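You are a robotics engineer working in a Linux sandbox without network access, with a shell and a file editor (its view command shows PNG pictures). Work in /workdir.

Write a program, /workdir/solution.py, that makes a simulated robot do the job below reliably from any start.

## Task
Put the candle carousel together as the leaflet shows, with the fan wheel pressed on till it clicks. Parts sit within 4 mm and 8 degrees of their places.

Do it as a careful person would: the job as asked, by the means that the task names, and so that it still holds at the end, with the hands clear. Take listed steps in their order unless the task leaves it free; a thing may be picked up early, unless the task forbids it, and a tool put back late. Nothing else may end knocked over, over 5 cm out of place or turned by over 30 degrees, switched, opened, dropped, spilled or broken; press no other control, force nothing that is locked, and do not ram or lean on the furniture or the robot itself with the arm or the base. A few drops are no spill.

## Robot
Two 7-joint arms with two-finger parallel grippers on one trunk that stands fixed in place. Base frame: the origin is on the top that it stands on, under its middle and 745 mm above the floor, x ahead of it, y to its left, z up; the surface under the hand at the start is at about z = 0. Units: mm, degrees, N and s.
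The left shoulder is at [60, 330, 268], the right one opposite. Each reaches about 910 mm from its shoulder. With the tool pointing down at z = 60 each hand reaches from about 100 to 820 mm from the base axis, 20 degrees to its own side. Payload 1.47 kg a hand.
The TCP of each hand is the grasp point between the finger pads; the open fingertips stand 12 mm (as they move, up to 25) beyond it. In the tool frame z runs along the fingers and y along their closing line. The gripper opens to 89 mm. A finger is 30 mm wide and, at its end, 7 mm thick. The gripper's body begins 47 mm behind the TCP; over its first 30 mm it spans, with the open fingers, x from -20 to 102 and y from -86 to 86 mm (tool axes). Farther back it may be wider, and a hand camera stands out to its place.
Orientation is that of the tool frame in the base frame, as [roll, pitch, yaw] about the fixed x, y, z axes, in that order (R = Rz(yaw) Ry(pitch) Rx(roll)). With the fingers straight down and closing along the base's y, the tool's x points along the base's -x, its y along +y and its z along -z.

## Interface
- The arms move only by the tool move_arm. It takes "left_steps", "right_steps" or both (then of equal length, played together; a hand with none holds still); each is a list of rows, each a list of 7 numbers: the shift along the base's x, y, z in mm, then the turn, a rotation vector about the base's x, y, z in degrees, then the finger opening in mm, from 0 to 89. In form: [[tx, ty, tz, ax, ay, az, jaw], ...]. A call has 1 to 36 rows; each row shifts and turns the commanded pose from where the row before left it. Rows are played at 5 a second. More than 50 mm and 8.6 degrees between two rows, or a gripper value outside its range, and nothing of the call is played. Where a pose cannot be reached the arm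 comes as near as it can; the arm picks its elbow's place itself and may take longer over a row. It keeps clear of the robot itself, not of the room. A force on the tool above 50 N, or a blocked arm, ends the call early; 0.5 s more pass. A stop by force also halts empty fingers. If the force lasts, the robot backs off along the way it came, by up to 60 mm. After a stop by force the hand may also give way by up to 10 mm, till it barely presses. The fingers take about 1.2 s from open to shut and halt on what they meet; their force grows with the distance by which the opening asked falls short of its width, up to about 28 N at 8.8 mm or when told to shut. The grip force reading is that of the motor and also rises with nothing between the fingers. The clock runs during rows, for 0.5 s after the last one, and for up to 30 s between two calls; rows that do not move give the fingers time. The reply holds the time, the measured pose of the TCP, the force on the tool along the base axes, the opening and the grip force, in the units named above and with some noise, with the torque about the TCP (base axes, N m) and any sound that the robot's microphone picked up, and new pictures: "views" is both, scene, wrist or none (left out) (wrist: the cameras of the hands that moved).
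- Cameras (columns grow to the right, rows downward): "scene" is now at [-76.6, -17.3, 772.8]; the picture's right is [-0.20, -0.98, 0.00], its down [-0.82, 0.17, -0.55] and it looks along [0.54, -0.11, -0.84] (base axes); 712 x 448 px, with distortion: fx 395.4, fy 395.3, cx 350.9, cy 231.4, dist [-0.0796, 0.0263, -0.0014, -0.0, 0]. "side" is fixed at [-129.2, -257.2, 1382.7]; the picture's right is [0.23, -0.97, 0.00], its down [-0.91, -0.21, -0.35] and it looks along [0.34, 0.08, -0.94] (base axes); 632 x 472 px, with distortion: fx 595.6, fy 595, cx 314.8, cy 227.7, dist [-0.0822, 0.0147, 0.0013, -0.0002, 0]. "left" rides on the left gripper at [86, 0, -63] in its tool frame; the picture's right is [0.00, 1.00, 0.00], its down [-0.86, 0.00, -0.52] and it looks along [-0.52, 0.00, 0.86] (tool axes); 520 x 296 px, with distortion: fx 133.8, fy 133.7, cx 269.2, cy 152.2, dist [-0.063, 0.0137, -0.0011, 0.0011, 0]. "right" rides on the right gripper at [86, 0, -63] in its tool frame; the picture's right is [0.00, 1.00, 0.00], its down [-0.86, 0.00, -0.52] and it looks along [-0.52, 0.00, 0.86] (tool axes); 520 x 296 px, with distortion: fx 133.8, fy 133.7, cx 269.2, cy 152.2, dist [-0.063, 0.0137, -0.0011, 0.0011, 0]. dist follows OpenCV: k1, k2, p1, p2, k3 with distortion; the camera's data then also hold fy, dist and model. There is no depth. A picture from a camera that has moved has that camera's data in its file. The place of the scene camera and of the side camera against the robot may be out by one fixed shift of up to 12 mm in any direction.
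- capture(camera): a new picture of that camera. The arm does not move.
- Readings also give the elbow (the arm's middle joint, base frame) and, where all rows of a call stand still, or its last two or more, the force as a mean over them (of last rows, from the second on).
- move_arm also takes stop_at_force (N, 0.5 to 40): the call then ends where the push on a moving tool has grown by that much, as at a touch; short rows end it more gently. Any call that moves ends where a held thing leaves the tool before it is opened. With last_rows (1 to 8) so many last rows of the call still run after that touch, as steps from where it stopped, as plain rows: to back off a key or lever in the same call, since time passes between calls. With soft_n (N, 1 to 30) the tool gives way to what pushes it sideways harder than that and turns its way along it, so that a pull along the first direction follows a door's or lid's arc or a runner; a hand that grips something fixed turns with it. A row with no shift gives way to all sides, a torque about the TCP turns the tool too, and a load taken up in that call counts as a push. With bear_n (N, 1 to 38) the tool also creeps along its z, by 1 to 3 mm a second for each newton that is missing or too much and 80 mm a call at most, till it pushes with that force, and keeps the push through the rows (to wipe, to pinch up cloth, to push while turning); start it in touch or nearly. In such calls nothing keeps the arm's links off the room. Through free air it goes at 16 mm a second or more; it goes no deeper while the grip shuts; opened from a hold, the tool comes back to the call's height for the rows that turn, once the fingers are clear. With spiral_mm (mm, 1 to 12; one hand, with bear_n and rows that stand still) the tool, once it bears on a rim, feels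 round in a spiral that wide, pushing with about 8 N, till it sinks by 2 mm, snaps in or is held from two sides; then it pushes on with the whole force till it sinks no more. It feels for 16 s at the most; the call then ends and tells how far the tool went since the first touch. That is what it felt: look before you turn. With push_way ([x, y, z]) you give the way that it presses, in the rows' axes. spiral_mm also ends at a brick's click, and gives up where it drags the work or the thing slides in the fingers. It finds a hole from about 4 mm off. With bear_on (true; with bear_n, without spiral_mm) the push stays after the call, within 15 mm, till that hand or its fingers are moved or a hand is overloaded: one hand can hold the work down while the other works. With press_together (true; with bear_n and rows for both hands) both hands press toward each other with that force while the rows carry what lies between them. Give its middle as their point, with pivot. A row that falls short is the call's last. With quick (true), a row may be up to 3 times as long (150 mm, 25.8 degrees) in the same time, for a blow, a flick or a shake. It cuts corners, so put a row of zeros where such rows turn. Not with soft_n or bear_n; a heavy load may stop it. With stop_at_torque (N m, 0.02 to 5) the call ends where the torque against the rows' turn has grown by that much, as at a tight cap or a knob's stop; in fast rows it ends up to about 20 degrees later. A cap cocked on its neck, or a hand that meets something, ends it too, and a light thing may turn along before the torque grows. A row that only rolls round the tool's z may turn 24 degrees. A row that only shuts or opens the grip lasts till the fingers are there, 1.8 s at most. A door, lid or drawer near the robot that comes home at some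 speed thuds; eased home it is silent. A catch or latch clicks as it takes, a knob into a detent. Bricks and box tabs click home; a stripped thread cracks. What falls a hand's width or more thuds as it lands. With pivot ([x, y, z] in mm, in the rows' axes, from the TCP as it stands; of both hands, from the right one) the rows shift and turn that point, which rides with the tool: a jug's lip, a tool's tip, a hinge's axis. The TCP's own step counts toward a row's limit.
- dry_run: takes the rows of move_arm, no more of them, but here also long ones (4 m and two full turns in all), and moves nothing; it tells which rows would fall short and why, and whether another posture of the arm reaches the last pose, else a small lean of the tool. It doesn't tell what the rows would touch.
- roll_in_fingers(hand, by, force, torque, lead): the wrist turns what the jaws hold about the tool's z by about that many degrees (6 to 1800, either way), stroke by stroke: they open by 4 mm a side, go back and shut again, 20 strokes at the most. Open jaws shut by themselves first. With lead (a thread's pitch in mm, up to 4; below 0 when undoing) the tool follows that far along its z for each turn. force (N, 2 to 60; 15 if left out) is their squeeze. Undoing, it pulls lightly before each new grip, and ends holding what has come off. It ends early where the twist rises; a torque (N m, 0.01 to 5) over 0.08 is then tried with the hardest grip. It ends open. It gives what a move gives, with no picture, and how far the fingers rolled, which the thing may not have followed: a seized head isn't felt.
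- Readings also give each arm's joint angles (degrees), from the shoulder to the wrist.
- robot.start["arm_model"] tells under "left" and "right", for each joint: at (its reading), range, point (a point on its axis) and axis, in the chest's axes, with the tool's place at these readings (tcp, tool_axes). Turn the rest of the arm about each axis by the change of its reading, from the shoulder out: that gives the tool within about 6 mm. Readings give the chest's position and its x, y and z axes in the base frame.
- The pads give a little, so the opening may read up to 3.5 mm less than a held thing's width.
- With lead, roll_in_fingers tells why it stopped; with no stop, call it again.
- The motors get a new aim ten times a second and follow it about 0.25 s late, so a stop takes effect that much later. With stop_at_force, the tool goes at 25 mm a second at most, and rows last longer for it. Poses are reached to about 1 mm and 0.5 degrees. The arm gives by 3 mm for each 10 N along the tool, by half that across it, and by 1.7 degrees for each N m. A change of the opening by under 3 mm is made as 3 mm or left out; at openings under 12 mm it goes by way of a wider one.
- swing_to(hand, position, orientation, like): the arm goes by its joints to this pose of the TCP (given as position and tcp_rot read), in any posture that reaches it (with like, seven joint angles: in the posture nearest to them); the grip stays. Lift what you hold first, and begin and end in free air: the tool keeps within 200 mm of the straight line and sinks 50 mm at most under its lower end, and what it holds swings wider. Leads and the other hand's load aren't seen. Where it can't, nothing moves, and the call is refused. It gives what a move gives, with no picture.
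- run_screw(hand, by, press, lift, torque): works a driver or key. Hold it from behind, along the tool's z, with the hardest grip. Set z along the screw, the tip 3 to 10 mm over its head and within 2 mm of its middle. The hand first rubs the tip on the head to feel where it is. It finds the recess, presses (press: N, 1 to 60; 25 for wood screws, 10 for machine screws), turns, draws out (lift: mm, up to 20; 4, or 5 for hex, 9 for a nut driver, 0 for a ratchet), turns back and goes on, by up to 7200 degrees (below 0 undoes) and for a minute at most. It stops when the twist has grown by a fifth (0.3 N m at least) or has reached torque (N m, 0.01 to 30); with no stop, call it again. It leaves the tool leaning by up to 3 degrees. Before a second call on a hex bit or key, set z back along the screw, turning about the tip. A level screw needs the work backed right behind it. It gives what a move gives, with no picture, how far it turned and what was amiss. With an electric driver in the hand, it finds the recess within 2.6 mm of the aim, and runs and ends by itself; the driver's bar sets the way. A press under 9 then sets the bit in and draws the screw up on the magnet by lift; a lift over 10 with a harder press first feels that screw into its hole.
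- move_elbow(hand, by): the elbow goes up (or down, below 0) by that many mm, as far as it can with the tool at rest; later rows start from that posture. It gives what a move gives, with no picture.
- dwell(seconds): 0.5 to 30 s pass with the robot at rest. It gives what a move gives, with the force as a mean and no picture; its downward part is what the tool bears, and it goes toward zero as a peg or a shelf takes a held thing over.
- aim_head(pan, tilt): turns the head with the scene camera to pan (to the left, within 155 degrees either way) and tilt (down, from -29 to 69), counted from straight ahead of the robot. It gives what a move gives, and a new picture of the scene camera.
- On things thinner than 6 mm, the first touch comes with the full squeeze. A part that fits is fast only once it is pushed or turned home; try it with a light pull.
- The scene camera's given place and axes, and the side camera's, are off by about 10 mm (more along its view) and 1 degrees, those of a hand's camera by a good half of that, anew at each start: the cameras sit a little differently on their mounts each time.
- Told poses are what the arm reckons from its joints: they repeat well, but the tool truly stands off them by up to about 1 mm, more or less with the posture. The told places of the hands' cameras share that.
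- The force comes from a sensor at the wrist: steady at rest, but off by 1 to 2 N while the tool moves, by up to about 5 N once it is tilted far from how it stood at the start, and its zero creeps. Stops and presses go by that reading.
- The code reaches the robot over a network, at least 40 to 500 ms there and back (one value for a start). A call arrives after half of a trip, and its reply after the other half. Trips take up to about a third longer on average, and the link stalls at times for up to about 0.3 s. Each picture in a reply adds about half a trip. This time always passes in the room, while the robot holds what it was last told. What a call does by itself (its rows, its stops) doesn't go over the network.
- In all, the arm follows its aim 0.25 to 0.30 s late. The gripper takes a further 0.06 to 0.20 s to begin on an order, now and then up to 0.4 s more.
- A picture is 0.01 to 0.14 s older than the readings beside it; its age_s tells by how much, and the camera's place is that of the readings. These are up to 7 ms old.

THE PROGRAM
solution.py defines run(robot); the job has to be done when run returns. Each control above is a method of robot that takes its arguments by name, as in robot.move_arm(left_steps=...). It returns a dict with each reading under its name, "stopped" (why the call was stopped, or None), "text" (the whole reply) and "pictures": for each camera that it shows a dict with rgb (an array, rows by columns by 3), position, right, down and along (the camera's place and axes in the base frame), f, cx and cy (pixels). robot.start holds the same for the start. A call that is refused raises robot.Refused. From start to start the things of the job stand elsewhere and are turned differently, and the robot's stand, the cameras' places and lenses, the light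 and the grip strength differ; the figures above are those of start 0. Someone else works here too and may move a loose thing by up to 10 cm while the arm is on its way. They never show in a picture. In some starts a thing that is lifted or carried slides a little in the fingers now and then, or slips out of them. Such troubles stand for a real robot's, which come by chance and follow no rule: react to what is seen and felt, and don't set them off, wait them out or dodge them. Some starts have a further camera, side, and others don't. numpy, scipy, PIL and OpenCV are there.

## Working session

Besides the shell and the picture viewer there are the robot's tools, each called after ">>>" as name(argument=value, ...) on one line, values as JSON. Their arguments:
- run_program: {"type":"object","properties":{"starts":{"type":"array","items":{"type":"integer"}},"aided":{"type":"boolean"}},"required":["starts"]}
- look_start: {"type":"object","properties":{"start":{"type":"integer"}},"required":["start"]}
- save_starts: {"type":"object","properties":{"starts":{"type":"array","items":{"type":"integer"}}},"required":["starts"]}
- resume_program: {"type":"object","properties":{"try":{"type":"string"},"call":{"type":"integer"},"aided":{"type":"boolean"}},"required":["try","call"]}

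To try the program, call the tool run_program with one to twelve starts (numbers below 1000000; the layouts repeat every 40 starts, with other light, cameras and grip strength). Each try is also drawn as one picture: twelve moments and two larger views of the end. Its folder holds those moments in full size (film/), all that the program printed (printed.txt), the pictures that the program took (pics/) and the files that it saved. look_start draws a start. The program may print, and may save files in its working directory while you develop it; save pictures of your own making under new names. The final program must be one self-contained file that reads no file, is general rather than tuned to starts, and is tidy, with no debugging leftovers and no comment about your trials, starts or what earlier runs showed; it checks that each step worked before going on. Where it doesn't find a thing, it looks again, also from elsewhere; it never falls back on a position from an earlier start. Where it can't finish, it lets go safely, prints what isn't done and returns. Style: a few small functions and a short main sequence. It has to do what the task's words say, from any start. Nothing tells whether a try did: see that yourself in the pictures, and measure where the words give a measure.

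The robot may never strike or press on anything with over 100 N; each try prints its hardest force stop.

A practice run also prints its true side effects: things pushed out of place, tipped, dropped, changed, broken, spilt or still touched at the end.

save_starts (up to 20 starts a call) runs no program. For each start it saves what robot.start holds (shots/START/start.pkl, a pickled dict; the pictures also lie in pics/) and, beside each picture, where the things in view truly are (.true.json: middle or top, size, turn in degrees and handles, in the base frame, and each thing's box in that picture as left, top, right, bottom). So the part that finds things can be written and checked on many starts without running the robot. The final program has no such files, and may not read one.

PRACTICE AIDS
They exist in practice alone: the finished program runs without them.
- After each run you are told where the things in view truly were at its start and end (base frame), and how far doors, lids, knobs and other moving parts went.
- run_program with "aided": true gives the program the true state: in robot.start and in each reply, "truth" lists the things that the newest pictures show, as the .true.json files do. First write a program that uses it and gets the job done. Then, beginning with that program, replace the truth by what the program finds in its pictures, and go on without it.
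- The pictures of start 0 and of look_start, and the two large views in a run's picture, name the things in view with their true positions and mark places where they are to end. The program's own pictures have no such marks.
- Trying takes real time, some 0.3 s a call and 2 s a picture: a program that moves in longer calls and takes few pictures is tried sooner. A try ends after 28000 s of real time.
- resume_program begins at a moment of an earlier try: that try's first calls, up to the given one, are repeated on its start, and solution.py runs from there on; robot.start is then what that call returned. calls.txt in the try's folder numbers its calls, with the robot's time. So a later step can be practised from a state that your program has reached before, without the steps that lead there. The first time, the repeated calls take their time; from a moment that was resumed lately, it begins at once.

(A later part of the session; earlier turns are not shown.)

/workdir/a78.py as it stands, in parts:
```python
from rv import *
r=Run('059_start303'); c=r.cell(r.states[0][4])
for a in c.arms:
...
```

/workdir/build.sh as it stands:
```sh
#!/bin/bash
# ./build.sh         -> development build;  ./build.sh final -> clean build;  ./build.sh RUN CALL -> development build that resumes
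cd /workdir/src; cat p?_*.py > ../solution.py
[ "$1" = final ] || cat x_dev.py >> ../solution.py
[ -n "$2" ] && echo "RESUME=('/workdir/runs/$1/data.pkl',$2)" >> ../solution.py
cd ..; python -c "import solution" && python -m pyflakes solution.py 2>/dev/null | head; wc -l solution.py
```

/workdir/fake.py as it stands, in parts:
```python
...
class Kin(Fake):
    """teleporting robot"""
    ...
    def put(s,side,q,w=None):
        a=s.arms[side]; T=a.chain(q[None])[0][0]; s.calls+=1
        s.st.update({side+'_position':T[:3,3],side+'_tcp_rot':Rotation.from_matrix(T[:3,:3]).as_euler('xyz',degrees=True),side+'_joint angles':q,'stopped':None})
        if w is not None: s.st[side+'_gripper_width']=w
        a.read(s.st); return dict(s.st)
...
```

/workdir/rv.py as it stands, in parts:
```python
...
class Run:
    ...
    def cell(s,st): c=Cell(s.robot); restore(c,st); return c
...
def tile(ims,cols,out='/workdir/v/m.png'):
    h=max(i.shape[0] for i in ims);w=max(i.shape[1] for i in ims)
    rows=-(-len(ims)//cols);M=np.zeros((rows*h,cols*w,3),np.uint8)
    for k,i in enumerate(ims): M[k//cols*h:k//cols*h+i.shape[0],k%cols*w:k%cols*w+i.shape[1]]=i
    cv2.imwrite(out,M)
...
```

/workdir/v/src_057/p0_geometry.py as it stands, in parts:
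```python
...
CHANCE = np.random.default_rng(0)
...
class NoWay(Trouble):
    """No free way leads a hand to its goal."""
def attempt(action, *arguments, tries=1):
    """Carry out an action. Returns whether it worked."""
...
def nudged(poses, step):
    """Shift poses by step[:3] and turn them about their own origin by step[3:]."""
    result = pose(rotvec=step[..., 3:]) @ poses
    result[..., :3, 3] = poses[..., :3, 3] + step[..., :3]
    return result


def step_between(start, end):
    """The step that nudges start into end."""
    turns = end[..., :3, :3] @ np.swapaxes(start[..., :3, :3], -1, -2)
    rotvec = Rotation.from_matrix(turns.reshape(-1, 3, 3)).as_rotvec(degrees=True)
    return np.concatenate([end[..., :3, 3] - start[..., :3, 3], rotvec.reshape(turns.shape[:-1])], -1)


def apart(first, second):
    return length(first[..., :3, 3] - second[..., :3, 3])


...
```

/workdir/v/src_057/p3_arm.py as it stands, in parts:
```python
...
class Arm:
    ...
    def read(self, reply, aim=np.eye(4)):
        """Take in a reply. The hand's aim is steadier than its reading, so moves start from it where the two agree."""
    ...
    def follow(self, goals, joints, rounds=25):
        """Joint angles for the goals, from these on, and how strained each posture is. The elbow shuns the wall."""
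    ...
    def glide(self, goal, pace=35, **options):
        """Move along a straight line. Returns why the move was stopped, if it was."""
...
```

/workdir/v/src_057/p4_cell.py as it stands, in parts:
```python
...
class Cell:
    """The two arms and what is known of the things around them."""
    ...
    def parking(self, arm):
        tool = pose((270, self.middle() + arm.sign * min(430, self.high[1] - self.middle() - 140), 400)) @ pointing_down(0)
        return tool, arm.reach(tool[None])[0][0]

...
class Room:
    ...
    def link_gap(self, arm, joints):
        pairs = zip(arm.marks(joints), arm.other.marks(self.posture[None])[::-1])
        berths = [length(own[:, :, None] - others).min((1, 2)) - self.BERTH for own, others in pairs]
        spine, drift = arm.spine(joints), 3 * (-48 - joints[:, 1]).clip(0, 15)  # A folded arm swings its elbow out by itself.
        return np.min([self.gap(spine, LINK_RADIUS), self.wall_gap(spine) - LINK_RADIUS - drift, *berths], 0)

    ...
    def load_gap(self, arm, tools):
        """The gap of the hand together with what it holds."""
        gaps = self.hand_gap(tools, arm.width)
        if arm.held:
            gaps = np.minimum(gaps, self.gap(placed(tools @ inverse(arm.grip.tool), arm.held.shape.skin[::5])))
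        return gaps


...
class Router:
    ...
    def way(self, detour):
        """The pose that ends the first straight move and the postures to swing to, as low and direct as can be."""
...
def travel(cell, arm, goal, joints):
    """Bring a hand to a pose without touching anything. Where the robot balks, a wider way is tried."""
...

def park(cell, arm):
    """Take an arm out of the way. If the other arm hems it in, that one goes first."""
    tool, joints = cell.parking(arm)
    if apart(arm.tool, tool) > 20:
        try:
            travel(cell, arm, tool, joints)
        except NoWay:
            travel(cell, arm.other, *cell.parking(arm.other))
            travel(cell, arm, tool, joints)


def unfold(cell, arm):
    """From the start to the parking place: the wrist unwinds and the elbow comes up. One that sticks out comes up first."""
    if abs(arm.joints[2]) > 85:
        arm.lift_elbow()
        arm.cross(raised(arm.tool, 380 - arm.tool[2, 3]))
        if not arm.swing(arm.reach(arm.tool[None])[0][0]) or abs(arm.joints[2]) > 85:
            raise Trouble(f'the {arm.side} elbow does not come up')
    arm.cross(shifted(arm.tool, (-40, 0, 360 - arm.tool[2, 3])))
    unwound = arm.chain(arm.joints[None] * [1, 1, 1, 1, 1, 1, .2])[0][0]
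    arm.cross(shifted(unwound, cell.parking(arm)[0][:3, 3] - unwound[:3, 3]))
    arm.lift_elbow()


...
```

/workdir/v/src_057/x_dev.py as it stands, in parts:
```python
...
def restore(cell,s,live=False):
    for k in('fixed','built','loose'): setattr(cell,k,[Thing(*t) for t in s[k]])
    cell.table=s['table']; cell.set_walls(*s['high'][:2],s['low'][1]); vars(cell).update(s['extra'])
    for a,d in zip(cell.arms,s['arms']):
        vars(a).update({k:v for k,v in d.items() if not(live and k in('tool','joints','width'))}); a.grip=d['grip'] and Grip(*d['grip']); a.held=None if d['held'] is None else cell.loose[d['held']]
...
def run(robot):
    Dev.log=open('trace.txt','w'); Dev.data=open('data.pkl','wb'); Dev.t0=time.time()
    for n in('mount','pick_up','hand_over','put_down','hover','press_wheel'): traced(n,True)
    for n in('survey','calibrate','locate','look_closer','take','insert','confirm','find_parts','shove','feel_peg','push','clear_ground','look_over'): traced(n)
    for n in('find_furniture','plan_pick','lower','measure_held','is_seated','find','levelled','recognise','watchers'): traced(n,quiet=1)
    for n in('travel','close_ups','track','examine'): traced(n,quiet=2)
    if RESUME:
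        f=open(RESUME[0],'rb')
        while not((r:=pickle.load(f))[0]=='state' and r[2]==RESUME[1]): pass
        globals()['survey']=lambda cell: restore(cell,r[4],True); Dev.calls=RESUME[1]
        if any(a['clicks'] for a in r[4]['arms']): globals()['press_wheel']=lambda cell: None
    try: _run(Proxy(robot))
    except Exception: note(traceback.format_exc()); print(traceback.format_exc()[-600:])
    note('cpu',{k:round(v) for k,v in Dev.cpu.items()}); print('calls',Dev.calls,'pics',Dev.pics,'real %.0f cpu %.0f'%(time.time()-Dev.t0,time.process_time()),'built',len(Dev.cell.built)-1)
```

```bash
cd /workdir && export OMP_NUM_THREADS=1 && python - <<'E'
p='src/p4_cell.py'; s=open(p).read()
old=s[s.index('def park('):s.index('def unfold(')]
new='''def edge_out(cell, arm, count=120):
    """Make a short free move that gives a hemmed-in arm more room, if it can toward its parking place."""
    room, steps = cell.room(arm, parked=False), CHANCE.uniform(-1, 1, (count, 6)) * np.repeat([60, 8], 3)
    legs = nudged(arm.tool, np.linspace(0, steps * CHANCE.uniform(.2, 1, (count, 1)), 8))
    joints, strain = arm.follow(legs[-1], np.tile(arm.joints, (count, 1)), 12)
    postures = np.linspace(arm.joints, joints, 8)
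    gaps = np.array([np.minimum(room.load_gap(arm, tools), room.link_gap(arm, each)) for tools, each in zip(legs, postures)])
    free = np.isfinite(strain) & (gaps.min(0) > np.minimum(gaps[0] - 1, 8)) & (gaps[-1] > 0)
    if free.any():
        arm.glide(legs[-1, free][np.argmax((gaps[-1] - apart(legs[-1], cell.parking(arm)[0]) / 5)[free])], pace=12)


def park(cell, arm):
    """Take an arm out of the way. If the other arm hems it in, that one goes first; if both are stuck, they edge apart."""
    for count, mover in enumerate([arm, arm.other] * 8):
        try:
            if apart(mover.tool, cell.parking(mover)[0]) > 20:
                travel(cell, mover, *cell.parking(mover))
            if mover is arm:
                return
        except NoWay:
            if count > 1:
                edge_out(cell, mover)
    raise NoWay(f'the {arm.side} arm is hemmed in')


'''
open(p,'w').write(s.replace(old,new))
E
cat > a79.py <<'E'
from rv import *
r=Run('059_start303'); st=r.states[0][4]
_e=edge_out
import fake
def edge(cell,arm):
    t=time.time(); a=arm.tool; _e(cell,arm); room=cell.room(arm,parked=False)
    print('  edge',arm.side,step_between(a,arm.tool),'gap %.0f %.0f'%(room.load_gap(arm,arm.tool[None])[0],room.link_gap(arm,arm.joints[None])[0]),'%.1fs'%(time.time()-t))
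fake.edge_out=edge
for k in range(8):
    rb=Kin(303%40); c=Cell(rb); restore(c,st)
    for a in c.arms: rb.put(a.side,a.joints,a.width); a.read(rb.st); rb.arms[a.side].wall=a.wall
    t=time.time(); ok=attempt(park,c,c.arms[k%2]); print(k,ok,rb.calls,[a.tool[:3,3] for a in c.arms],'%.1fs'%(time.time()-t))
E
python a79.py
```

```text
  edge left [ 5.3 40.1 23.9 -0.2 -3.4 -2.6] gap 18 35 0.2s
0 True 9 [array([270., 370., 400.]), array([ 270. , -489.9,  400. ])] 1.3s
  edge right [ -4.6 -15.9  14.    1.3  -0.3   0.8] gap 20 35 0.2s
1 True 11 [array([270. , 369.9, 400. ]), array([ 270., -490.,  400.])] 1.7s
  edge left [ -2.1 -38.   24.7  -5.9  -4.8  -2. ] gap 35 30 0.2s
  edge right [ 1.2 -7.7  3.4 -1.1 -1.6 -0.6] gap 30 34 0.2s
2 True 9 [array([270. , 369.9, 400. ]), array([354.5,  -0.8, 132.7])] 2.7s
  edge right [ 13.6 -56.7  34.2  -7.   -0.1   6.9] gap 15 25 0.2s
  edge left [-6.5 40.9 26.8  4.1 -3.3 -0.1] gap 15 35 0.2s
3 True 7 [array([474.3,  42.9, 247. ]), array([ 270., -490.,  400.])] 1.8s
  edge left [ 6.6 -7.2 -0.2 -1.6 -2.9  1.7] gap 27 25 0.2s
  edge right [-9.8 -7.8  6.1  4.1 -2.1 -0. ] gap 26 35 0.2s
4 True 6 [array([270., 370., 400.]), array([343.5,  -0.9, 135.5])] 1.9s
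  edge right [-17.    0.1  -3.6  -1.8   2.5   1.9] gap 23 28 0.2s
5 True 12 [array([270. , 369.9, 400. ]), array([ 270., -490.,  400.])] 1.9s
  edge left [12.1 44.8 15.3  2.5 -5.5  5.8] gap 25 35 0.2s
6 True 9 [array([270., 370., 400.]), array([ 270. , -489.9,  400. ])] 1.3s
  edge right [-8.9 -7.9  6.   1.9 -1.7  0.6] gap 25 35 0.2s
7 True 10 [array([270., 370., 400.]), array([ 270., -490.,  400.])] 1.6s
```

```bash
cd /workdir && sed -i "s/'push','clear_ground','look_over'): traced(n)/'push','clear_ground','look_over','edge_out'): traced(n)/" src/x_dev.py && ./build.sh 058_start303 186 && echo "CAP=130" >> solution.py
```

```text
2001 solution.py
```

>>> resume_program(try="057_start303", call=183)

```text
start 303: the program ran to its end; ended at 633 s after 124 calls; force stops 0; side effects: cc post1 is still touched; picture: runs/060_start303/film.png
truly, at the start (base frame, mm): carousel base middle [321.0, -44.0, 9.0], turned -91.0 degrees; red turntable middle [470.0, 130.0, 87.0], turned -90.0 degrees; wooden fir middle [505.0, -119.0, 31.0], turned 60.0 degrees; wooden snowman middle [229.0, 148.0, 28.0], turned 153.0 degrees; wooden bell middle [578.0, 284.0, 25.0], turned -136.0 degrees; turned post middle [500.0, 225.0, 71.0], turned -90.0 degrees; red candle middle [368.0, 105.0, 41.0], turned -90.0 degrees; turned post middle [470.0, 280.0, 71.0], turned -90.0 degrees; red candle middle [368.0, 165.0, 41.0], turned -90.0 degrees; turned post middle [435.0, 225.0, 71.0], turned -90.0 degrees; red candle middle [368.0, 225.0, 41.0], turned -90.0 degrees; green crown piece middle [329.0, -248.0, 31.0], turned -30.0 degrees; fan vane middle [282.0, -398.0, 29.0], turned 90.0 degrees; fan vane middle [352.0, -528.0, 9.0], turned -124.0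 degrees; fan vane middle [208.0, -475.0, 8.0], turned -124.0 degrees; fan vane middle [414.0, -397.0, 29.0], turned 90.0 degrees
truly, at the end (base frame, mm): carousel base middle [321.0, -44.0, 9.0], turned -91.0 degrees; red turntable middle [321.0, -44.0, 84.0], turned -93.0 degrees; wooden fir middle [335.0, -71.0, 56.0], turned 101.0 degrees; wooden snowman middle [338.0, -18.0, 53.0], turned 133.0 degrees; wooden bell middle [290.0, -42.0, 49.0], turned 8.0 degrees; turned post middle [288.0, -99.0, 68.0], turned -149.0 degrees; red candle middle [368.0, 105.0, 41.0], turned -90.0 degrees; turned post middle [292.0, 13.0, 99.0], turned -35.0 degrees; red candle middle [368.0, 165.0, 41.0], turned -90.0 degrees; turned post middle [385.0, -46.0, 68.0], turned -148.0 degrees; red candle middle [368.0, 225.0, 41.0], turned -90.0 degrees; green crown piece middle [329.0, -248.0, 31.0], turned -30.0 degrees; fan vane middle [282.0, -398.0, 29.0], turned 90.0 degrees; fan vane middle [352.0, -528.0, 9.0], turned -124.0 degrees; fan vane middle [208.0, -475.0, 8.0], turned -124.0 degrees; fan vane middle [414.0, -397.0, 29.0], turned 90.0 degrees
last['pictures'][a.side]); rgb=d.pop('rgb'); Dev.pics+=1; p.n=Dev.pics
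  File "solution.py", line 823, in picture
    reply = self.rest(views='wrist')
  File "solution.py", line 815, in rest
    return self.play(np.zeros((2, 6)), **options)
           ~~~~~~~~~^^^^^^^^^^^^^^^^^^^^^^^^^^^^^
  File "solution.py", line 764, in play
    reply = self.robot.move_arm(**{self.side + '_steps': rows}, **options)
  File "solution.py", line 1920, in f
    if time.time()-Dev.t0>CAP: raise RuntimeError('out of time')
                               ^^^^^^^^^^^^^^^^^^^^^^^^^^^^^^^^^
RuntimeError: out of time

calls 310 pics 24 real 131 cpu 15 built 6
```

```bash
cd /workdir && head -40 runs/060_start303/trace.txt | cut -c1-150 | grep -v "fit \|picture"; grep -c leant runs/060_start303/trace.txt
```

```text
 186    0 mount bell
 186    0   locate bell
 186    0     look_closer bell[580.  284.8   0.6   2.4  -5.1   3.9] s0.70
 186    0       roundabout R 0 5 None 0.0s
 186    0       !! travel no free way for the right hand
 186    1       roundabout L 0 5 None 0.0s
 186    1       !! travel no free way for the left hand
 186    1       roundabout R 0 5 None 0.0s
 186    1       !! travel no free way for the right hand
 186    1       edge_out R
 187    3       roundabout L 2 5 2 0.4s
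 204   15       levelled bell[578.4 283.3   0.1  -0.5  -1.   11.4] s0.61 -> bell[578.1 283.4   0.   -0.   -0.   12.9] s0.61
 204   15       recognise bell [580.  284.8   0.6   2.4  -5.1   3.9] -> bell[578.1 283.4   0.   -0.   -0.   12.9] s0.61
 204   15       levelled finial[581.8 289.    0.3   9.5  -6.9  -0.2] s0.48 -> finial[577.9 283.8  -0.2   0.1  -0.   -0.9] s0.47
 204   15       recognise finial [580.  284.8   0.6   2.4  -5.1   3.9] -> finial[577.9 283.8  -0.2   0.1  -0.   -0.9] s0.47
 204   17       find bell finial vane[ 569.1 -344.9    6.3  -74.9   -1.4  -90.8] s0.70 vane[ 224.8 -428.4    3.6  -65.     0.5 -124.4] s0.67 vane[ 367
 204   17       levelled bell[578.4 283.3   0.   -0.7   0.9 120. ] s0.67 -> bell[578.1 283.4   0.   -0.    0.  120.8] s0.64
 204   17      -> bell[578.1 283.4   0.   -0.    0.  120.8] s0.64
 204   17    -> bell[578.1 283.4   0.   -0.    0.  120.8] s0.64
 204   17   is_seated bell[578.1 283.4   0.   -0.    0.  120.8] s0.64 -> False
 204   17   pick_up bell[578.1 283.4   0.   -0.    0.  120.8] s0.64 bell
 204   18     plan_pick bell[578.1 283.4   0.   -0.    0.  120.8] s0.64 bell -> cost 3.0 w19 tip[ 1.6 -0.  16.8] z[-0.3 -0.  -0.9] lean 20 L
 204   18     take L bell[578.1 283.4   0.   -0.    0.  120.8] s0.64 cost 3.0 w19 tip[ 1.6 -0.  16.8] z[-0.3 -0.  -0.9] lean 20
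 212   24       hold L w19.6 [-0.  -0.4  0.  24.6  0.1 67.3] 
 214   26     load bell 0.20 [ 0.  -0.1  0.2]
 214   26   hover L bell
 219   34     watchers L [ 279.4  -47.4   65.1 -179.9   20.1 -165.3] -> L R
 221   36     carousel by turntable [ 1.2  1.6 -1.2]
 221   36     hold L w19.6 [-1.  -0.4 -0.4 -0.  -0.1  0. ] 
 221   36     measure_held L -> 
 221   36    -> [ 290.6  -42.8   25.    -0.     0.  -166.6] L R
 221   36   insert L R bell [ 290.6  -42.8   25.    -0.     0.  -166.6]
0
```

```bash
cd /workdir; cp -r src v/src_061; ./build.sh final; awk 'length>130{print FILENAME": "FNR}' solution.py; tail -3 solution.py
```

```text
1892 solution.py
    for arm in cell.arms:
        attempt(park, cell, arm)
    print('Not done: ' + ', '.join(step.kind for step in undone) if undone else 'The carousel is complete.')
```

>>> run_program(starts=[312,313,314,315,316,317,318,319,320,321,322,323])

```text
start 312: the program ran to its end; ended at 1774 s after 916 calls; force stops 0; side effects: none; picture: runs/061_start312/film.png
truly, at the start (base frame, mm): carousel base middle [345.0, -60.0, 9.0], turned -90.0 degrees; red turntable middle [461.0, 116.0, 87.0], turned -94.0 degrees; wooden fir middle [208.0, 173.0, 10.0], turned 91.0 degrees; wooden snowman middle [311.0, 372.0, 28.0], turned -149.0 degrees; wooden bell middle [223.0, 245.0, 25.0], turned -15.0 degrees; turned post middle [497.0, 209.0, 71.0], turned -94.0 degrees; red candle middle [358.0, 98.0, 41.0], turned -94.0 degrees; turned post middle [471.0, 266.0, 71.0], turned -94.0 degrees; red candle middle [362.0, 158.0, 41.0], turned -94.0 degrees; turned post middle [432.0, 213.0, 71.0], turned -94.0 degrees; red candle middle [366.0, 218.0, 41.0], turned -94.0 degrees; green crown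 piece middle [347.0, -253.0, 31.0], turned -30.0 degrees; fan vane middle [205.0, -451.0, 9.0], turned -103.0 degrees; fan vane middle [366.0, -528.0, 9.0], turned -98.0 degrees; fan vane middle [388.0, -402.0, 29.0], turned 90.0 degrees; fan vane middle [250.0, -484.0, 11.0], turned 112.0 degrees
truly, at the end (base frame, mm): carousel base middle [345.0, -60.0, 9.0], turned -90.0 degrees; red turntable middle [345.0, -60.0, 84.0], turned -89.0 degrees; wooden fir middle [361.0, -87.0, 56.0], turned -73.0 degrees; wooden snowman middle [361.0, -34.0, 53.0], turned -91.0 degrees; wooden bell middle [315.0, -61.0, 49.0], turned -129.0 degrees; turned post middle [313.0, -116.0, 68.0], turned -144.0 degrees; red candle middle [387.0, 12.0, 41.0], turned -100.0 degrees; turned post middle [313.0, -5.0, 68.0], turned 8.0 degrees; red candle middle [386.0, -132.0, 41.0], turned -103.0 degrees; turned post middle [409.0, -60.0, 68.0], turned -149.0 degrees; red candle middle [262.0, -60.0, 41.0], turned 132.0 degrees; green crown piece middle [339.0, -48.0, 123.0], turned 30.0 degrees; fan vane middle [287.0, -26.0, 181.0], turned 150.0 degrees; fan vane middle [405.0, -94.0, 181.0], turned -30.0 degrees; fan vane middle [287.0, -94.0, 181.0], turned -150.0 degrees; fan vane middle [345.0, 8.0, 181.0], turned 90.0 degrees
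Trouble: the other hand cannot take the finial
The carousel is complete.

start 313: the program ran to its end; ended at 2285 s after 1028 calls; force stops 0; side effects: none; picture: runs/061_start313/film.png
truly, at the start (base frame, mm): carousel base middle [334.0, -113.0, 9.0], turned -93.0 degrees; red turntable middle [420.0, 80.0, 87.0], turned -90.0 degrees; wooden fir middle [150.0, -89.0, 31.0], turned 24.0 degrees; wooden snowman middle [491.0, 255.0, 28.0], turned -91.0 degrees; wooden bell middle [239.0, 292.0, 25.0], turned 123.0 degrees; turned post middle [450.0, 175.0, 71.0], turned -90.0 degrees; red candle middle [318.0, 55.0, 41.0], turned -90.0 degrees; turned post middle [420.0, 230.0, 71.0], turned -90.0 degrees; red candle middle [318.0, 115.0, 41.0], turned -90.0 degrees; turned post middle [385.0, 175.0, 71.0], turned -90.0 degrees; red candle middle [318.0, 175.0, 41.0], turned -90.0 degrees; green crown piece middle [261.0, -301.0, 31.0], turned -29.0 degrees; fan vane middle [284.0, -563.0, 9.0], turned -33.0 degrees; fan vane middle [253.0, -414.0, 19.0], turned 10.0 degrees; fan vane middle [582.0, -478.0, 9.0], turned -26.0 degrees; fan vane middle [462.0, -147.0, 11.0], turned 79.0 degrees
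truly, at the end (base frame, mm): carousel base middle [334.0, -113.0, 9.0], turned -93.0 degrees; red turntable middle [334.0, -113.0, 84.0], turned -93.0 degrees; wooden fir middle [348.0, -140.0, 56.0], turned 9.0 degrees; wooden snowman middle [351.0, -87.0, 53.0], turned -83.0 degrees; wooden bell middle [303.0, -111.0, 49.0], turned -40.0 degrees; turned post middle [299.0, -166.0, 68.0], turned -151.0 degrees; red candle middle [371.0, -187.0, 41.0], turned -95.0 degrees; turned post middle [305.0, -56.0, 68.0], turned 7.0 degrees; red candle middle [379.0, -43.0, 41.0], turned -105.0 degrees; turned post middle [398.0, -116.0, 68.0], turned -152.0 degrees; red candle middle [251.0, -108.0, 41.0], turned 138.0 degrees; green crown piece middle [328.0, -101.0, 123.0], turned 27.0 degrees; fan vane middle [277.0, -77.0, 181.0], turned 148.0 degrees; fan vane middle [392.0, -149.0, 181.0], turned -32.0 degrees; fan vane middle [337.0, -45.0, 181.0], turned 87.0 degrees; fan vane middle [274.0, -145.0, 181.0], turned -152.0 degrees
Trouble: the vane does not go in
Trouble: the vane is upside down
Trouble: the other hand cannot take the vane
Trouble: there is no place for the hands to meet
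The carousel is complete.

start 314: the program ran to its end; ended at 1611 s after 810 calls; force stops 0; side effects: none; picture: runs/061_start314/film.png
truly, at the start (base frame, mm): carousel base middle [331.0, -55.0, 9.0], turned -92.0 degrees; red turntable middle [420.0, 130.0, 87.0], turned -90.0 degrees; wooden fir middle [522.0, 220.0, 31.0], turned 0.0 degrees; wooden snowman middle [204.0, 145.0, 28.0], turned -118.0 degrees; wooden bell middle [332.0, 370.0, 25.0], turned -51.0 degrees; turned post middle [450.0, 225.0, 71.0], turned -90.0 degrees; red candle middle [318.0, 105.0, 41.0], turned -90.0 degrees; turned post middle [420.0, 280.0, 71.0], turned -90.0 degrees; red candle middle [318.0, 165.0, 41.0], turned -90.0 degrees; turned post middle [385.0, 225.0, 71.0], turned -90.0 degrees; red candle middle [318.0, 225.0, 41.0], turned -90.0 degrees; green crown piece middle [257.0, -242.0, 31.0], turned -29.0 degrees; fan vane middle [181.0, -487.0, 11.0], turned 102.0 degrees; fan vane middle [257.0, -391.0, 29.0], turned 91.0 degrees; fan vane middle [345.0, -528.0, 9.0], turned -114.0 degrees; fan vane middle [345.0, -389.0, 29.0], turned 91.0 degrees
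truly, at the end (base frame, mm): carousel base middle [332.0, -55.0, 9.0], turned -92.0 degrees; red turntable middle [332.0, -54.0, 84.0], turned -93.0 degrees; wooden fir middle [346.0, -82.0, 56.0], turned -124.0 degrees; wooden snowman middle [348.0, -29.0, 53.0], turned 31.0 degrees; wooden bell middle [301.0, -53.0, 49.0], turned 132.0 degrees; turned post middle [298.0, -109.0, 68.0], turned -147.0 degrees; red candle middle [376.0, 16.0, 41.0], turned -94.0 degrees; turned post middle [302.0, 2.0, 68.0], turned -33.0 degrees; red candle middle [370.0, -128.0, 41.0], turned -94.0 degrees; turned post middle [396.0, -57.0, 68.0], turned -148.0 degrees; red candle middle [248.0, -52.0, 41.0], turned 129.0 degrees; green crown piece middle [325.0, -43.0, 123.0], turned 28.0 degrees; fan vane middle [335.0, 13.0, 181.0], turned 87.0 degrees; fan vane middle [275.0, -18.0, 181.0], turned 148.0 degrees; fan vane middle [389.0, -91.0, 181.0], turned -33.0 degrees; fan vane middle [272.0, -86.0, 181.0], turned -153.0 degrees
Trouble: the turntable slipped out
The carousel is complete.

start 315: the program ran to its end; ended at 2598 s after 1102 calls; force stops 0; side effects: none; picture: runs/061_start315/film.png
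truly, at the start (base frame, mm): carousel base middle [388.0, -70.0, 9.0], turned -91.0 degrees; red turntable middle [468.0, 128.0, 87.0], turned -91.0 degrees; wooden fir middle [226.0, 242.0, 31.0], turned -54.0 degrees; wooden snowman middle [372.0, 375.0, 11.0], turned -174.0 degrees; wooden bell middle [543.0, 315.0, 25.0], turned -122.0 degrees; turned post middle [500.0, 223.0, 71.0], turned -91.0 degrees; red candle middle [366.0, 105.0, 41.0], turned -91.0 degrees; turned post middle [471.0, 278.0, 71.0], turned -91.0 degrees; red candle middle [367.0, 165.0, 41.0], turned -91.0 degrees; turned post middle [435.0, 224.0, 71.0], turned -91.0 degrees; red candle middle [368.0, 225.0, 41.0], turned -91.0 degrees; green crown piece middle [347.0, -253.0, 31.0], turned -30.0 degrees; fan vane middle [205.0, -368.0, 9.0], turned -98.0 degrees; fan vane middle [344.0, -402.0, 29.0], turned 90.0 degrees; fan vane middle [383.0, -501.0, 9.0], turned -179.0 degrees; fan vane middle [592.0, -376.0, 9.0], turned 52.0 degrees
truly, at the end (base frame, mm): carousel base middle [388.0, -70.0, 9.0], turned -91.0 degrees; red turntable middle [388.0, -70.0, 84.0], turned -87.0 degrees; wooden fir middle [405.0, -95.0, 56.0], turned -77.0 degrees; wooden snowman middle [403.0, -42.0, 53.0], turned 17.0 degrees; wooden bell middle [358.0, -71.0, 49.0], turned 46.0 degrees; turned post middle [356.0, -125.0, 68.0], turned -143.0 degrees; red candle middle [429.0, -142.0, 41.0], turned -90.0 degrees; turned post middle [357.0, -14.0, 68.0], turned -21.0 degrees; red candle middle [431.0, 2.0, 41.0], turned -107.0 degrees; turned post middle [452.0, -70.0, 68.0], turned -143.0 degrees; red candle middle [305.0, -69.0, 41.0], turned 141.0 degrees; green crown piece middle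 [381.0, -57.0, 123.0], turned 30.0 degrees; fan vane middle [330.0, -36.0, 181.0], turned 150.0 degrees; fan vane middle [330.0, -103.0, 181.0], turned -150.0 degrees; fan vane middle [389.0, -2.0, 181.0], turned 90.0 degrees; fan vane middle [447.0, -35.0, 181.0], turned 30.0 degrees
Trouble: there is no room to grip the finial
Trouble: there is no room to grip the finial
Trouble: there is no room to grip the finial
Trouble: there is no room to grip the finial
Trouble: there is no room to grip the finial
Trouble: there is no room to grip the finial
Trouble: the fingers missed the finial: they stood at 30 mm
Trouble: there is no room to grip the finial
Trouble: there is no room to grip the finial
Trouble: the fingers missed the finial: they stood at 30 mm
Trouble: there is no room to grip the finial
Trouble: there is no room to grip the finial
Trouble: the fingers missed the finial: they stood at 30 mm
Trouble: there is no room to grip the finial
Trouble: there is no room to grip the finial
Trouble: there is no room to grip the finial
Trouble: there is no room to grip the finial
Trouble: there is no room to grip the finial
Not done: finial

start 316: the program ran to its end; ended at 1944 s after 820 calls; force stops 0; side effects: none; picture: runs/061_start316/film.png
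truly, at the start (base frame, mm): carousel base middle [367.0, -66.0, 9.0], turned -92.0 degrees; red turntable middle [176.0, 111.0, 80.0], turned 69.0 degrees; wooden fir middle [512.0, 11.0, 31.0], turned -77.0 degrees; wooden snowman middle [503.0, 347.0, 28.0], turned 107.0 degrees; wooden bell middle [349.0, 327.0, 25.0], turned -125.0 degrees; turned post middle [481.0, 234.0, 71.0], turned -88.0 degrees; red candle middle [354.0, 109.0, 41.0], turned -88.0 degrees; turned post middle [449.0, 288.0, 71.0], turned -88.0 degrees; red candle middle [351.0, 169.0, 41.0], turned -88.0 degrees; turned post middle [416.0, 232.0, 71.0], turned -88.0 degrees; red candle middle [349.0, 229.0, 41.0], turned -88.0 degrees; green crown piece middle [347.0, -253.0, 31.0], turned -30.0 degrees; fan vane middle [300.0, -402.0, 29.0], turned 90.0 degrees; fan vane middle [344.0, -402.0, 29.0], turned 90.0 degrees; fan vane middle [334.0, -524.0, 9.0], turned -143.0 degrees; fan vane middle [616.0, -381.0, 9.0], turned -47.0 degrees
truly, at the end (base frame, mm): carousel base middle [367.0, -66.0, 9.0], turned -92.0 degrees; red turntable middle [368.0, -66.0, 84.0], turned 26.0 degrees; wooden fir middle [381.0, -94.0, 56.0], turned -10.0 degrees; wooden snowman middle [385.0, -40.0, 53.0], turned 134.0 degrees; wooden bell middle [337.0, -64.0, 49.0], turned 1.0 degrees; turned post middle [333.0, -120.0, 68.0], turned -140.0 degrees; red candle middle [412.0, 4.0, 41.0], turned -100.0 degrees; turned post middle [338.0, -9.0, 68.0], turned -26.0 degrees; red candle middle [406.0, -140.0, 41.0], turned -103.0 degrees; turned post middle [431.0, -69.0, 68.0], turned -140.0 degrees; red candle middle [284.0, -63.0, 41.0], turned 136.0 degrees; green crown piece middle [361.0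, -54.0, 123.0], turned 28.0 degrees; fan vane middle [365.0, -134.0, 181.0], turned -92.0 degrees; fan vane middle [308.0, -98.0, 181.0], turned -152.0 degrees; fan vane middle [427.0, -34.0, 181.0], turned 28.0 degrees; fan vane middle [310.0, -30.0, 181.0], turned 148.0 degrees
Trouble: there is no place for the hands to meet
The carousel is complete.

start 317: the program ran to its end; ended at 1655 s after 852 calls; force stops 0; side effects: none; picture: runs/061_start317/film.png
truly, at the start (base frame, mm): carousel base middle [314.0, -67.0, 9.0], turned -90.0 degrees; red turntable middle [326.0, 400.0, 80.0], turned 10.0 degrees; wooden fir middle [553.0, 254.0, 31.0], turned 160.0 degrees; wooden snowman middle [206.0, 121.0, 28.0], turned -172.0 degrees; wooden bell middle [487.0, 357.0, 25.0], turned -20.0 degrees; turned post middle [500.0, 225.0, 71.0], turned -90.0 degrees; red candle middle [368.0, 105.0, 41.0], turned -90.0 degrees; turned post middle [470.0, 280.0, 71.0], turned -90.0 degrees; red candle middle [368.0, 165.0, 41.0], turned -90.0 degrees; turned post middle [435.0, 225.0, 71.0], turned -90.0 degrees; red candle middle [368.0, 225.0, 41.0], turned -90.0 degrees; green crown piece middle [347.0, -253.0, 31.0], turned -30.0 degrees; fan vane middle [257.0, -502.0, 9.0], turned 152.0 degrees; fan vane middle [344.0, -402.0, 29.0], turned 90.0 degrees; fan vane middle [388.0, -402.0, 29.0], turned 90.0 degrees; fan vane middle [191.0, -398.0, 9.0], turned 138.0 degrees
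truly, at the end (base frame, mm): carousel base middle [314.0, -67.0, 9.0], turned -90.0 degrees; red turntable middle [314.0, -67.0, 84.0], turned -88.0 degrees; wooden fir middle [331.0, -93.0, 56.0], turned 95.0 degrees; wooden snowman middle [329.0, -40.0, 53.0], turned -169.0 degrees; wooden bell middle [284.0, -68.0, 49.0], turned 174.0 degrees; turned post middle [282.0, -123.0, 68.0], turned -147.0 degrees; red candle middle [356.0, 5.0, 41.0], turned -95.0 degrees; turned post middle [282.0, -12.0, 68.0], turned -38.0 degrees; red candle middle [355.0, -140.0, 41.0], turned -95.0 degrees; turned post middle [378.0, -68.0, 68.0], turned -143.0 degrees; red candle middle [231.0, -67.0, 41.0], turned 138.0 degrees; green crown piece middle [308.0, -56.0, 123.0], turned 30.0 degrees; fan vane middle [373.0, -102.0, 181.0], turned -30.0 degrees; fan vane middle [255.0, -100.0, 181.0], turned -151.0 degrees; fan vane middle [314.0, -135.0, 181.0], turned -90.0 degrees; fan vane middle [256.0, -33.0, 181.0], turned 150.0 degrees
The carousel is complete.

start 318: the program ran to its end; ended at 1978 s after 997 calls; force stops 0; side effects: none; picture: runs/061_start318/film.png
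truly, at the start (base frame, mm): carousel base middle [363.0, -58.0, 9.0], turned -84.0 degrees; red turntable middle [470.0, 130.0, 87.0], turned -90.0 degrees; wooden fir middle [278.0, 329.0, 31.0], turned 92.0 degrees; wooden snowman middle [252.0, 106.0, 28.0], turned -159.0 degrees; wooden bell middle [201.0, 52.0, 25.0], turned -152.0 degrees; turned post middle [500.0, 225.0, 71.0], turned -90.0 degrees; red candle middle [368.0, 105.0, 41.0], turned -90.0 degrees; turned post middle [470.0, 280.0, 71.0], turned -90.0 degrees; red candle middle [368.0, 165.0, 41.0], turned -90.0 degrees; turned post middle [435.0, 225.0, 71.0], turned -90.0 degrees; red candle middle [368.0, 225.0, 41.0], turned -90.0 degrees; green crown piece middle [347.0, -253.0, 31.0], turned -30.0 degrees; fan vane middle [300.0, -402.0, 29.0], turned 90.0 degrees; fan vane middle [457.0, -388.0, 17.0], turned -16.0 degrees; fan vane middle [193.0, -451.0, 9.0], turned -129.0 degrees; fan vane middle [368.0, -524.0, 9.0], turned -140.0 degrees
truly, at the end (base frame, mm): carousel base middle [363.0, -58.0, 9.0], turned -84.0 degrees; red turntable middle [363.0, -58.0, 84.0], turned -81.0 degrees; wooden fir middle [382.0, -82.0, 56.0], turned -24.0 degrees; wooden snowman middle [374.0, -29.0, 53.0], turned 113.0 degrees; wooden bell middle [333.0, -63.0, 49.0], turned 112.0 degrees; turned post middle [337.0, -116.0, 68.0], turned -134.0 degrees; red candle middle [412.0, -125.0, 41.0], turned -94.0 degrees; turned post middle [325.0, -6.0, 68.0], turned 8.0 degrees; red candle middle [397.0, 18.0, 41.0], turned -95.0 degrees; turned post middle [427.0, -51.0, 68.0], turned -137.0 degrees; red candle middle [280.0, -66.0, 41.0], turned 140.0 degrees; green crown piece middle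 [355.0, -46.0, 123.0], turned 36.0 degrees; fan vane middle [308.0, -98.0, 181.0], turned -144.0 degrees; fan vane middle [371.0, -126.0, 181.0], turned -84.0 degrees; fan vane middle [425.0, -85.0, 181.0], turned -24.0 degrees; fan vane middle [301.0, -30.0, 181.0], turned 156.0 degrees
Trouble: there is no room to grip the vane
Trouble: the other hand cannot take the vane
Trouble: the fingers missed the vane: they stood at 27 mm
Trouble: the fingers missed the vane: they stood at 27 mm
Trouble: the fingers missed the vane: they stood at 27 mm
Trouble: the fingers missed the vane: they stood at 16 mm
Trouble: the fingers missed the vane: they stood at 16 mm
Trouble: the fingers missed the vane: they stood at 16 mm
Trouble: the fingers missed the vane: they stood at 16 mm
The carousel is complete.

start 319: the program ran to its end; ended at 1535 s after 808 calls; force stops 0; side effects: none; picture: runs/061_start319/film.png
truly, at the start (base frame, mm): carousel base middle [346.0, -61.0, 9.0], turned -96.0 degrees; red turntable middle [470.0, 130.0, 87.0], turned -90.0 degrees; wooden fir middle [248.0, 323.0, 31.0], turned 102.0 degrees; wooden snowman middle [443.0, 370.0, 28.0], turned 33.0 degrees; wooden bell middle [298.0, 358.0, 25.0], turned -177.0 degrees; turned post middle [500.0, 225.0, 71.0], turned -90.0 degrees; red candle middle [368.0, 105.0, 41.0], turned -90.0 degrees; turned post middle [470.0, 280.0, 71.0], turned -90.0 degrees; red candle middle [368.0, 165.0, 41.0], turned -90.0 degrees; turned post middle [435.0, 225.0, 71.0], turned -90.0 degrees; red candle middle [368.0, 225.0, 41.0], turned -90.0 degrees; green crown piece middle [347.0, -253.0, 31.0], turned -30.0 degrees; fan vane middle [213.0, -399.0, 9.0], turned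 -108.0 degrees; fan vane middle [344.0, -402.0, 29.0], turned 90.0 degrees; fan vane middle [396.0, -506.0, 9.0], turned -177.0 degrees; fan vane middle [432.0, -402.0, 29.0], turned 90.0 degrees
truly, at the end (base frame, mm): carousel base middle [346.0, -61.0, 9.0], turned -96.0 degrees; red turntable middle [346.0, -61.0, 84.0], turned -98.0 degrees; wooden fir middle [357.0, -90.0, 56.0], turned 47.0 degrees; wooden snowman middle [365.0, -37.0, 53.0], turned 64.0 degrees; wooden bell middle [315.0, -57.0, 49.0], turned 18.0 degrees; turned post middle [308.0, -112.0, 68.0], turned -142.0 degrees; red candle middle [394.0, 7.0, 41.0], turned -101.0 degrees; turned post middle [320.0, -2.0, 68.0], turned -36.0 degrees; red candle middle [379.0, -137.0, 41.0], turned -106.0 degrees; turned post middle [410.0, -67.0, 68.0], turned -157.0 degrees; red candle middle [263.0, -52.0, 41.0], turned 136.0 degrees; green crown piece middle [359.0, -63.0, 123.0], turned -96.0 degrees; fan vane middle [291.0, -21.0, 181.0], turned 144.0 degrees; fan vane middle [284.0, -88.0, 181.0], turned -156.0 degrees; fan vane middle [353.0, 6.0, 181.0], turned 84.0 degrees; fan vane middle [338.0, -128.0, 181.0], turned -96.0 degrees
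The carousel is complete.

start 320: the program ran to its end; ended at 1728 s after 810 calls; force stops 0; side effects: none; picture: runs/061_start320/film.png
truly, at the start (base frame, mm): carousel base middle [324.0, -53.0, 9.0], turned -88.0 degrees; red turntable middle [470.0, 130.0, 87.0], turned -90.0 degrees; wooden fir middle [259.0, 93.0, 31.0], turned -85.0 degrees; wooden snowman middle [365.0, 319.0, 28.0], turned -110.0 degrees; wooden bell middle [254.0, 138.0, 25.0], turned -90.0 degrees; turned post middle [500.0, 225.0, 71.0], turned -90.0 degrees; red candle middle [368.0, 105.0, 41.0], turned -90.0 degrees; turned post middle [470.0, 280.0, 71.0], turned -90.0 degrees; red candle middle [368.0, 165.0, 41.0], turned -90.0 degrees; turned post middle [435.0, 225.0, 71.0], turned -90.0 degrees; red candle middle [368.0, 225.0, 41.0], turned -90.0 degrees; green crown piece middle [340.0, -242.0, 31.0], turned -29.0 degrees; fan vane middle [397.0, -528.0, 9.0], turned -81.0 degrees; fan vane middle [340.0, -391.0, 29.0], turned 91.0 degrees; fan vane middle [384.0, -390.0, 29.0], turned 91.0 degrees; fan vane middle [608.0, -436.0, 9.0], turned -36.0 degrees
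truly, at the end (base frame, mm): carousel base middle [324.0, -53.0, 9.0], turned -88.0 degrees; red turntable middle [324.0, -53.0, 84.0], turned -89.0 degrees; wooden fir middle [340.0, -80.0, 56.0], turned 21.0 degrees; wooden snowman middle [339.0, -27.0, 53.0], turned -142.0 degrees; wooden bell middle [293.0, -54.0, 49.0], turned 153.0 degrees; turned post middle [293.0, -109.0, 68.0], turned -136.0 degrees; red candle middle [363.0, 20.0, 41.0], turned -95.0 degrees; turned post middle [290.0, 1.0, 68.0], turned -40.0 degrees; red candle middle [367.0, -124.0, 41.0], turned -98.0 degrees; turned post middle [388.0, -51.0, 68.0], turned -150.0 degrees; red candle middle [240.0, -56.0, 41.0], turned 138.0 degrees; green crown piece middle [317.0, -41.0, 123.0], turned 31.0 degrees; fan vane middle [384.0, -86.0, 181.0], turned -28.0 degrees; fan vane middle [266.0, -89.0, 181.0], turned -148.0 degrees; fan vane middle [326.0, -122.0, 181.0], turned -88.0 degrees; fan vane middle [323.0, 14.0, 181.0], turned 91.0 degrees
The carousel is complete.

start 321: the program ran to its end; ended at 1946 s after 877 calls; force stops 0; side effects: none; picture: runs/061_start321/film.png
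truly, at the start (base frame, mm): carousel base middle [270.0, -97.0, 9.0], turned -88.0 degrees; red turntable middle [558.0, 190.0, 80.0], turned -94.0 degrees; wooden fir middle [156.0, 83.0, 10.0], turned 99.0 degrees; wooden snowman middle [463.0, -26.0, 28.0], turned -64.0 degrees; wooden bell middle [302.0, 292.0, 25.0], turned -58.0 degrees; turned post middle [450.0, 175.0, 71.0], turned -90.0 degrees; red candle middle [318.0, 55.0, 41.0], turned -90.0 degrees; turned post middle [420.0, 230.0, 71.0], turned -90.0 degrees; red candle middle [318.0, 115.0, 41.0], turned -90.0 degrees; turned post middle [385.0, 175.0, 71.0], turned -90.0 degrees; red candle middle [318.0, 175.0, 41.0], turned -90.0 degrees; green crown piece middle [297.0, -303.0, 31.0], turned -30.0 degrees; fan vane middle [175.0, -493.0, 9.0], turned -85.0 degrees; fan vane middle [294.0, -452.0, 29.0], turned 90.0 degrees; fan vane middle [338.0, -452.0, 29.0], turned 90.0 degrees; fan vane middle [583.0, -485.0, 9.0], turned 6.0 degrees
truly, at the end (base frame, mm): carousel base middle [270.0, -97.0, 9.0], turned -88.0 degrees; red turntable middle [270.0, -97.0, 84.0], turned 154.0 degrees; wooden fir middle [287.0, -122.0, 56.0], turned -104.0 degrees; wooden snowman middle [284.0, -69.0, 53.0], turned -122.0 degrees; wooden bell middle [239.0, -99.0, 49.0], turned 136.0 degrees; turned post middle [240.0, -154.0, 68.0], turned -130.0 degrees; red candle middle [314.0, -167.0, 41.0], turned -94.0 degrees; turned post middle [236.0, -43.0, 68.0], turned 121.0 degrees; red candle middle [308.0, -23.0, 41.0], turned -102.0 degrees; turned post middle [334.0, -94.0, 68.0], turned -146.0 degrees; red candle middle [187.0, -100.0, 41.0], turned 138.0 degrees; green crown piece middle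 [263.0, -85.0, 123.0], turned 32.0 degrees; fan vane middle [330.0, -128.0, 181.0], turned -28.0 degrees; fan vane middle [213.0, -133.0, 181.0], turned -148.0 degrees; fan vane middle [273.0, -164.0, 181.0], turned -88.0 degrees; fan vane middle [210.0, -65.0, 181.0], turned 152.0 degrees
The carousel is complete.

start 322: the program ran to its end; ended at 2033 s after 908 calls; force stops 0; side effects: none; picture: runs/061_start322/film.png
truly, at the start (base frame, mm): carousel base middle [326.0, -56.0, 9.0], turned -95.0 degrees; red turntable middle [392.0, 127.0, 87.0], turned -92.0 degrees; wooden fir middle [278.0, 379.0, 11.0], turned 31.0 degrees; wooden snowman middle [494.0, -10.0, 28.0], turned -105.0 degrees; wooden bell middle [467.0, 347.0, 25.0], turned 13.0 degrees; turned post middle [425.0, 221.0, 71.0], turned -92.0 degrees; red candle middle [289.0, 105.0, 41.0], turned -92.0 degrees; turned post middle [396.0, 277.0, 71.0], turned -92.0 degrees; red candle middle [291.0, 165.0, 41.0], turned -92.0 degrees; turned post middle [360.0, 223.0, 71.0], turned -92.0 degrees; red candle middle [293.0, 225.0, 41.0], turned -92.0 degrees; green crown piece middle [347.0, -253.0, 31.0], turned -30.0 degrees; fan vane middle [221.0, -434.0, 11.0], turned -78.0 degrees; fan vane middle [322.0, -525.0, 9.0], turned -133.0 degrees; fan vane middle [441.0, -521.0, 9.0], turned -24.0 degrees; fan vane middle [432.0, -402.0, 29.0], turned 90.0 degrees
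truly, at the end (base frame, mm): carousel base middle [326.0, -56.0, 9.0], turned -95.0 degrees; red turntable middle [327.0, -56.0, 84.0], turned -94.0 degrees; wooden fir middle [340.0, -84.0, 56.0], turned -96.0 degrees; wooden snowman middle [344.0, -30.0, 53.0], turned -166.0 degrees; wooden bell middle [296.0, -54.0, 49.0], turned -158.0 degrees; turned post middle [290.0, -108.0, 68.0], turned -141.0 degrees; red candle middle [374.0, 12.0, 41.0], turned -102.0 degrees; turned post middle [299.0, 3.0, 68.0], turned -20.0 degrees; red candle middle [361.0, -131.0, 41.0], turned -101.0 degrees; turned post middle [390.0, -62.0, 68.0], turned -153.0 degrees; red candle middle [243.0, -48.0, 41.0], turned 132.0 degrees; green crown piece middle [321.0, -43.0, 123.0], turned 25.0 degrees; fan vane middle [383.0, -95.0, 181.0], turned -35.0 degrees; fan vane middle [270.0, -17.0, 181.0], turned 145.0 degrees; fan vane middle [332.0, 12.0, 181.0], turned 85.0 degrees; fan vane middle [265.0, -84.0, 181.0], turned -155.0 degrees
Trouble: the vane is upside down
Trouble: the other hand cannot take the vane
The carousel is complete.

start 323: the program ran to its end; ended at 1692 s after 858 calls; force stops 0; side effects: none; picture: runs/061_start323/film.png
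truly, at the start (base frame, mm): carousel base middle [325.0, -46.0, 9.0], turned -88.0 degrees; red turntable middle [470.0, 130.0, 87.0], turned -90.0 degrees; wooden fir middle [240.0, 108.0, 31.0], turned 169.0 degrees; wooden snowman middle [459.0, 357.0, 28.0], turned -36.0 degrees; wooden bell middle [301.0, 324.0, 25.0], turned 162.0 degrees; turned post middle [500.0, 225.0, 71.0], turned -90.0 degrees; red candle middle [368.0, 105.0, 41.0], turned -90.0 degrees; turned post middle [470.0, 280.0, 71.0], turned -90.0 degrees; red candle middle [368.0, 165.0, 41.0], turned -90.0 degrees; turned post middle [435.0, 225.0, 71.0], turned -90.0 degrees; red candle middle [368.0, 225.0, 41.0], turned -90.0 degrees; green crown piece middle [330.0, -238.0, 31.0], turned -31.0 degrees; fan vane middle [225.0, -376.0, 10.0], turned -174.0 degrees; fan vane middle [354.0, -504.0, 9.0], turned 5.0 degrees; fan vane middle [368.0, -387.0, 29.0], turned 89.0 degrees; fan vane middle [412.0, -388.0, 29.0], turned 89.0 degrees
truly, at the end (base frame, mm): carousel base middle [325.0, -46.0, 9.0], turned -88.0 degrees; red turntable middle [326.0, -47.0, 84.0], turned -85.0 degrees; wooden fir middle [343.0, -72.0, 56.0], turned -153.0 degrees; wooden snowman middle [338.0, -19.0, 53.0], turned -12.0 degrees; wooden bell middle [295.0, -50.0, 49.0], turned -66.0 degrees; turned post middle [295.0, -103.0, 68.0], turned -135.0 degrees; red candle middle [365.0, 27.0, 41.0], turned -94.0 degrees; turned post middle [292.0, 8.0, 68.0], turned -42.0 degrees; red candle middle [369.0, -117.0, 41.0], turned -93.0 degrees; turned post middle [389.0, -45.0, 68.0], turned -140.0 degrees; red candle middle [242.0, -49.0, 41.0], turned 141.0 degrees; green crown piece middle [318.0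, -35.0, 123.0], turned 32.0 degrees; fan vane middle [386.0, -78.0, 181.0], turned -28.0 degrees; fan vane middle [383.0, -10.0, 181.0], turned 32.0 degrees; fan vane middle [268.0, -83.0, 181.0], turned -148.0 degrees; fan vane middle [328.0, -114.0, 181.0], turned -88.0 degrees
Trouble: the other hand cannot take the vane
The carousel is complete.
```

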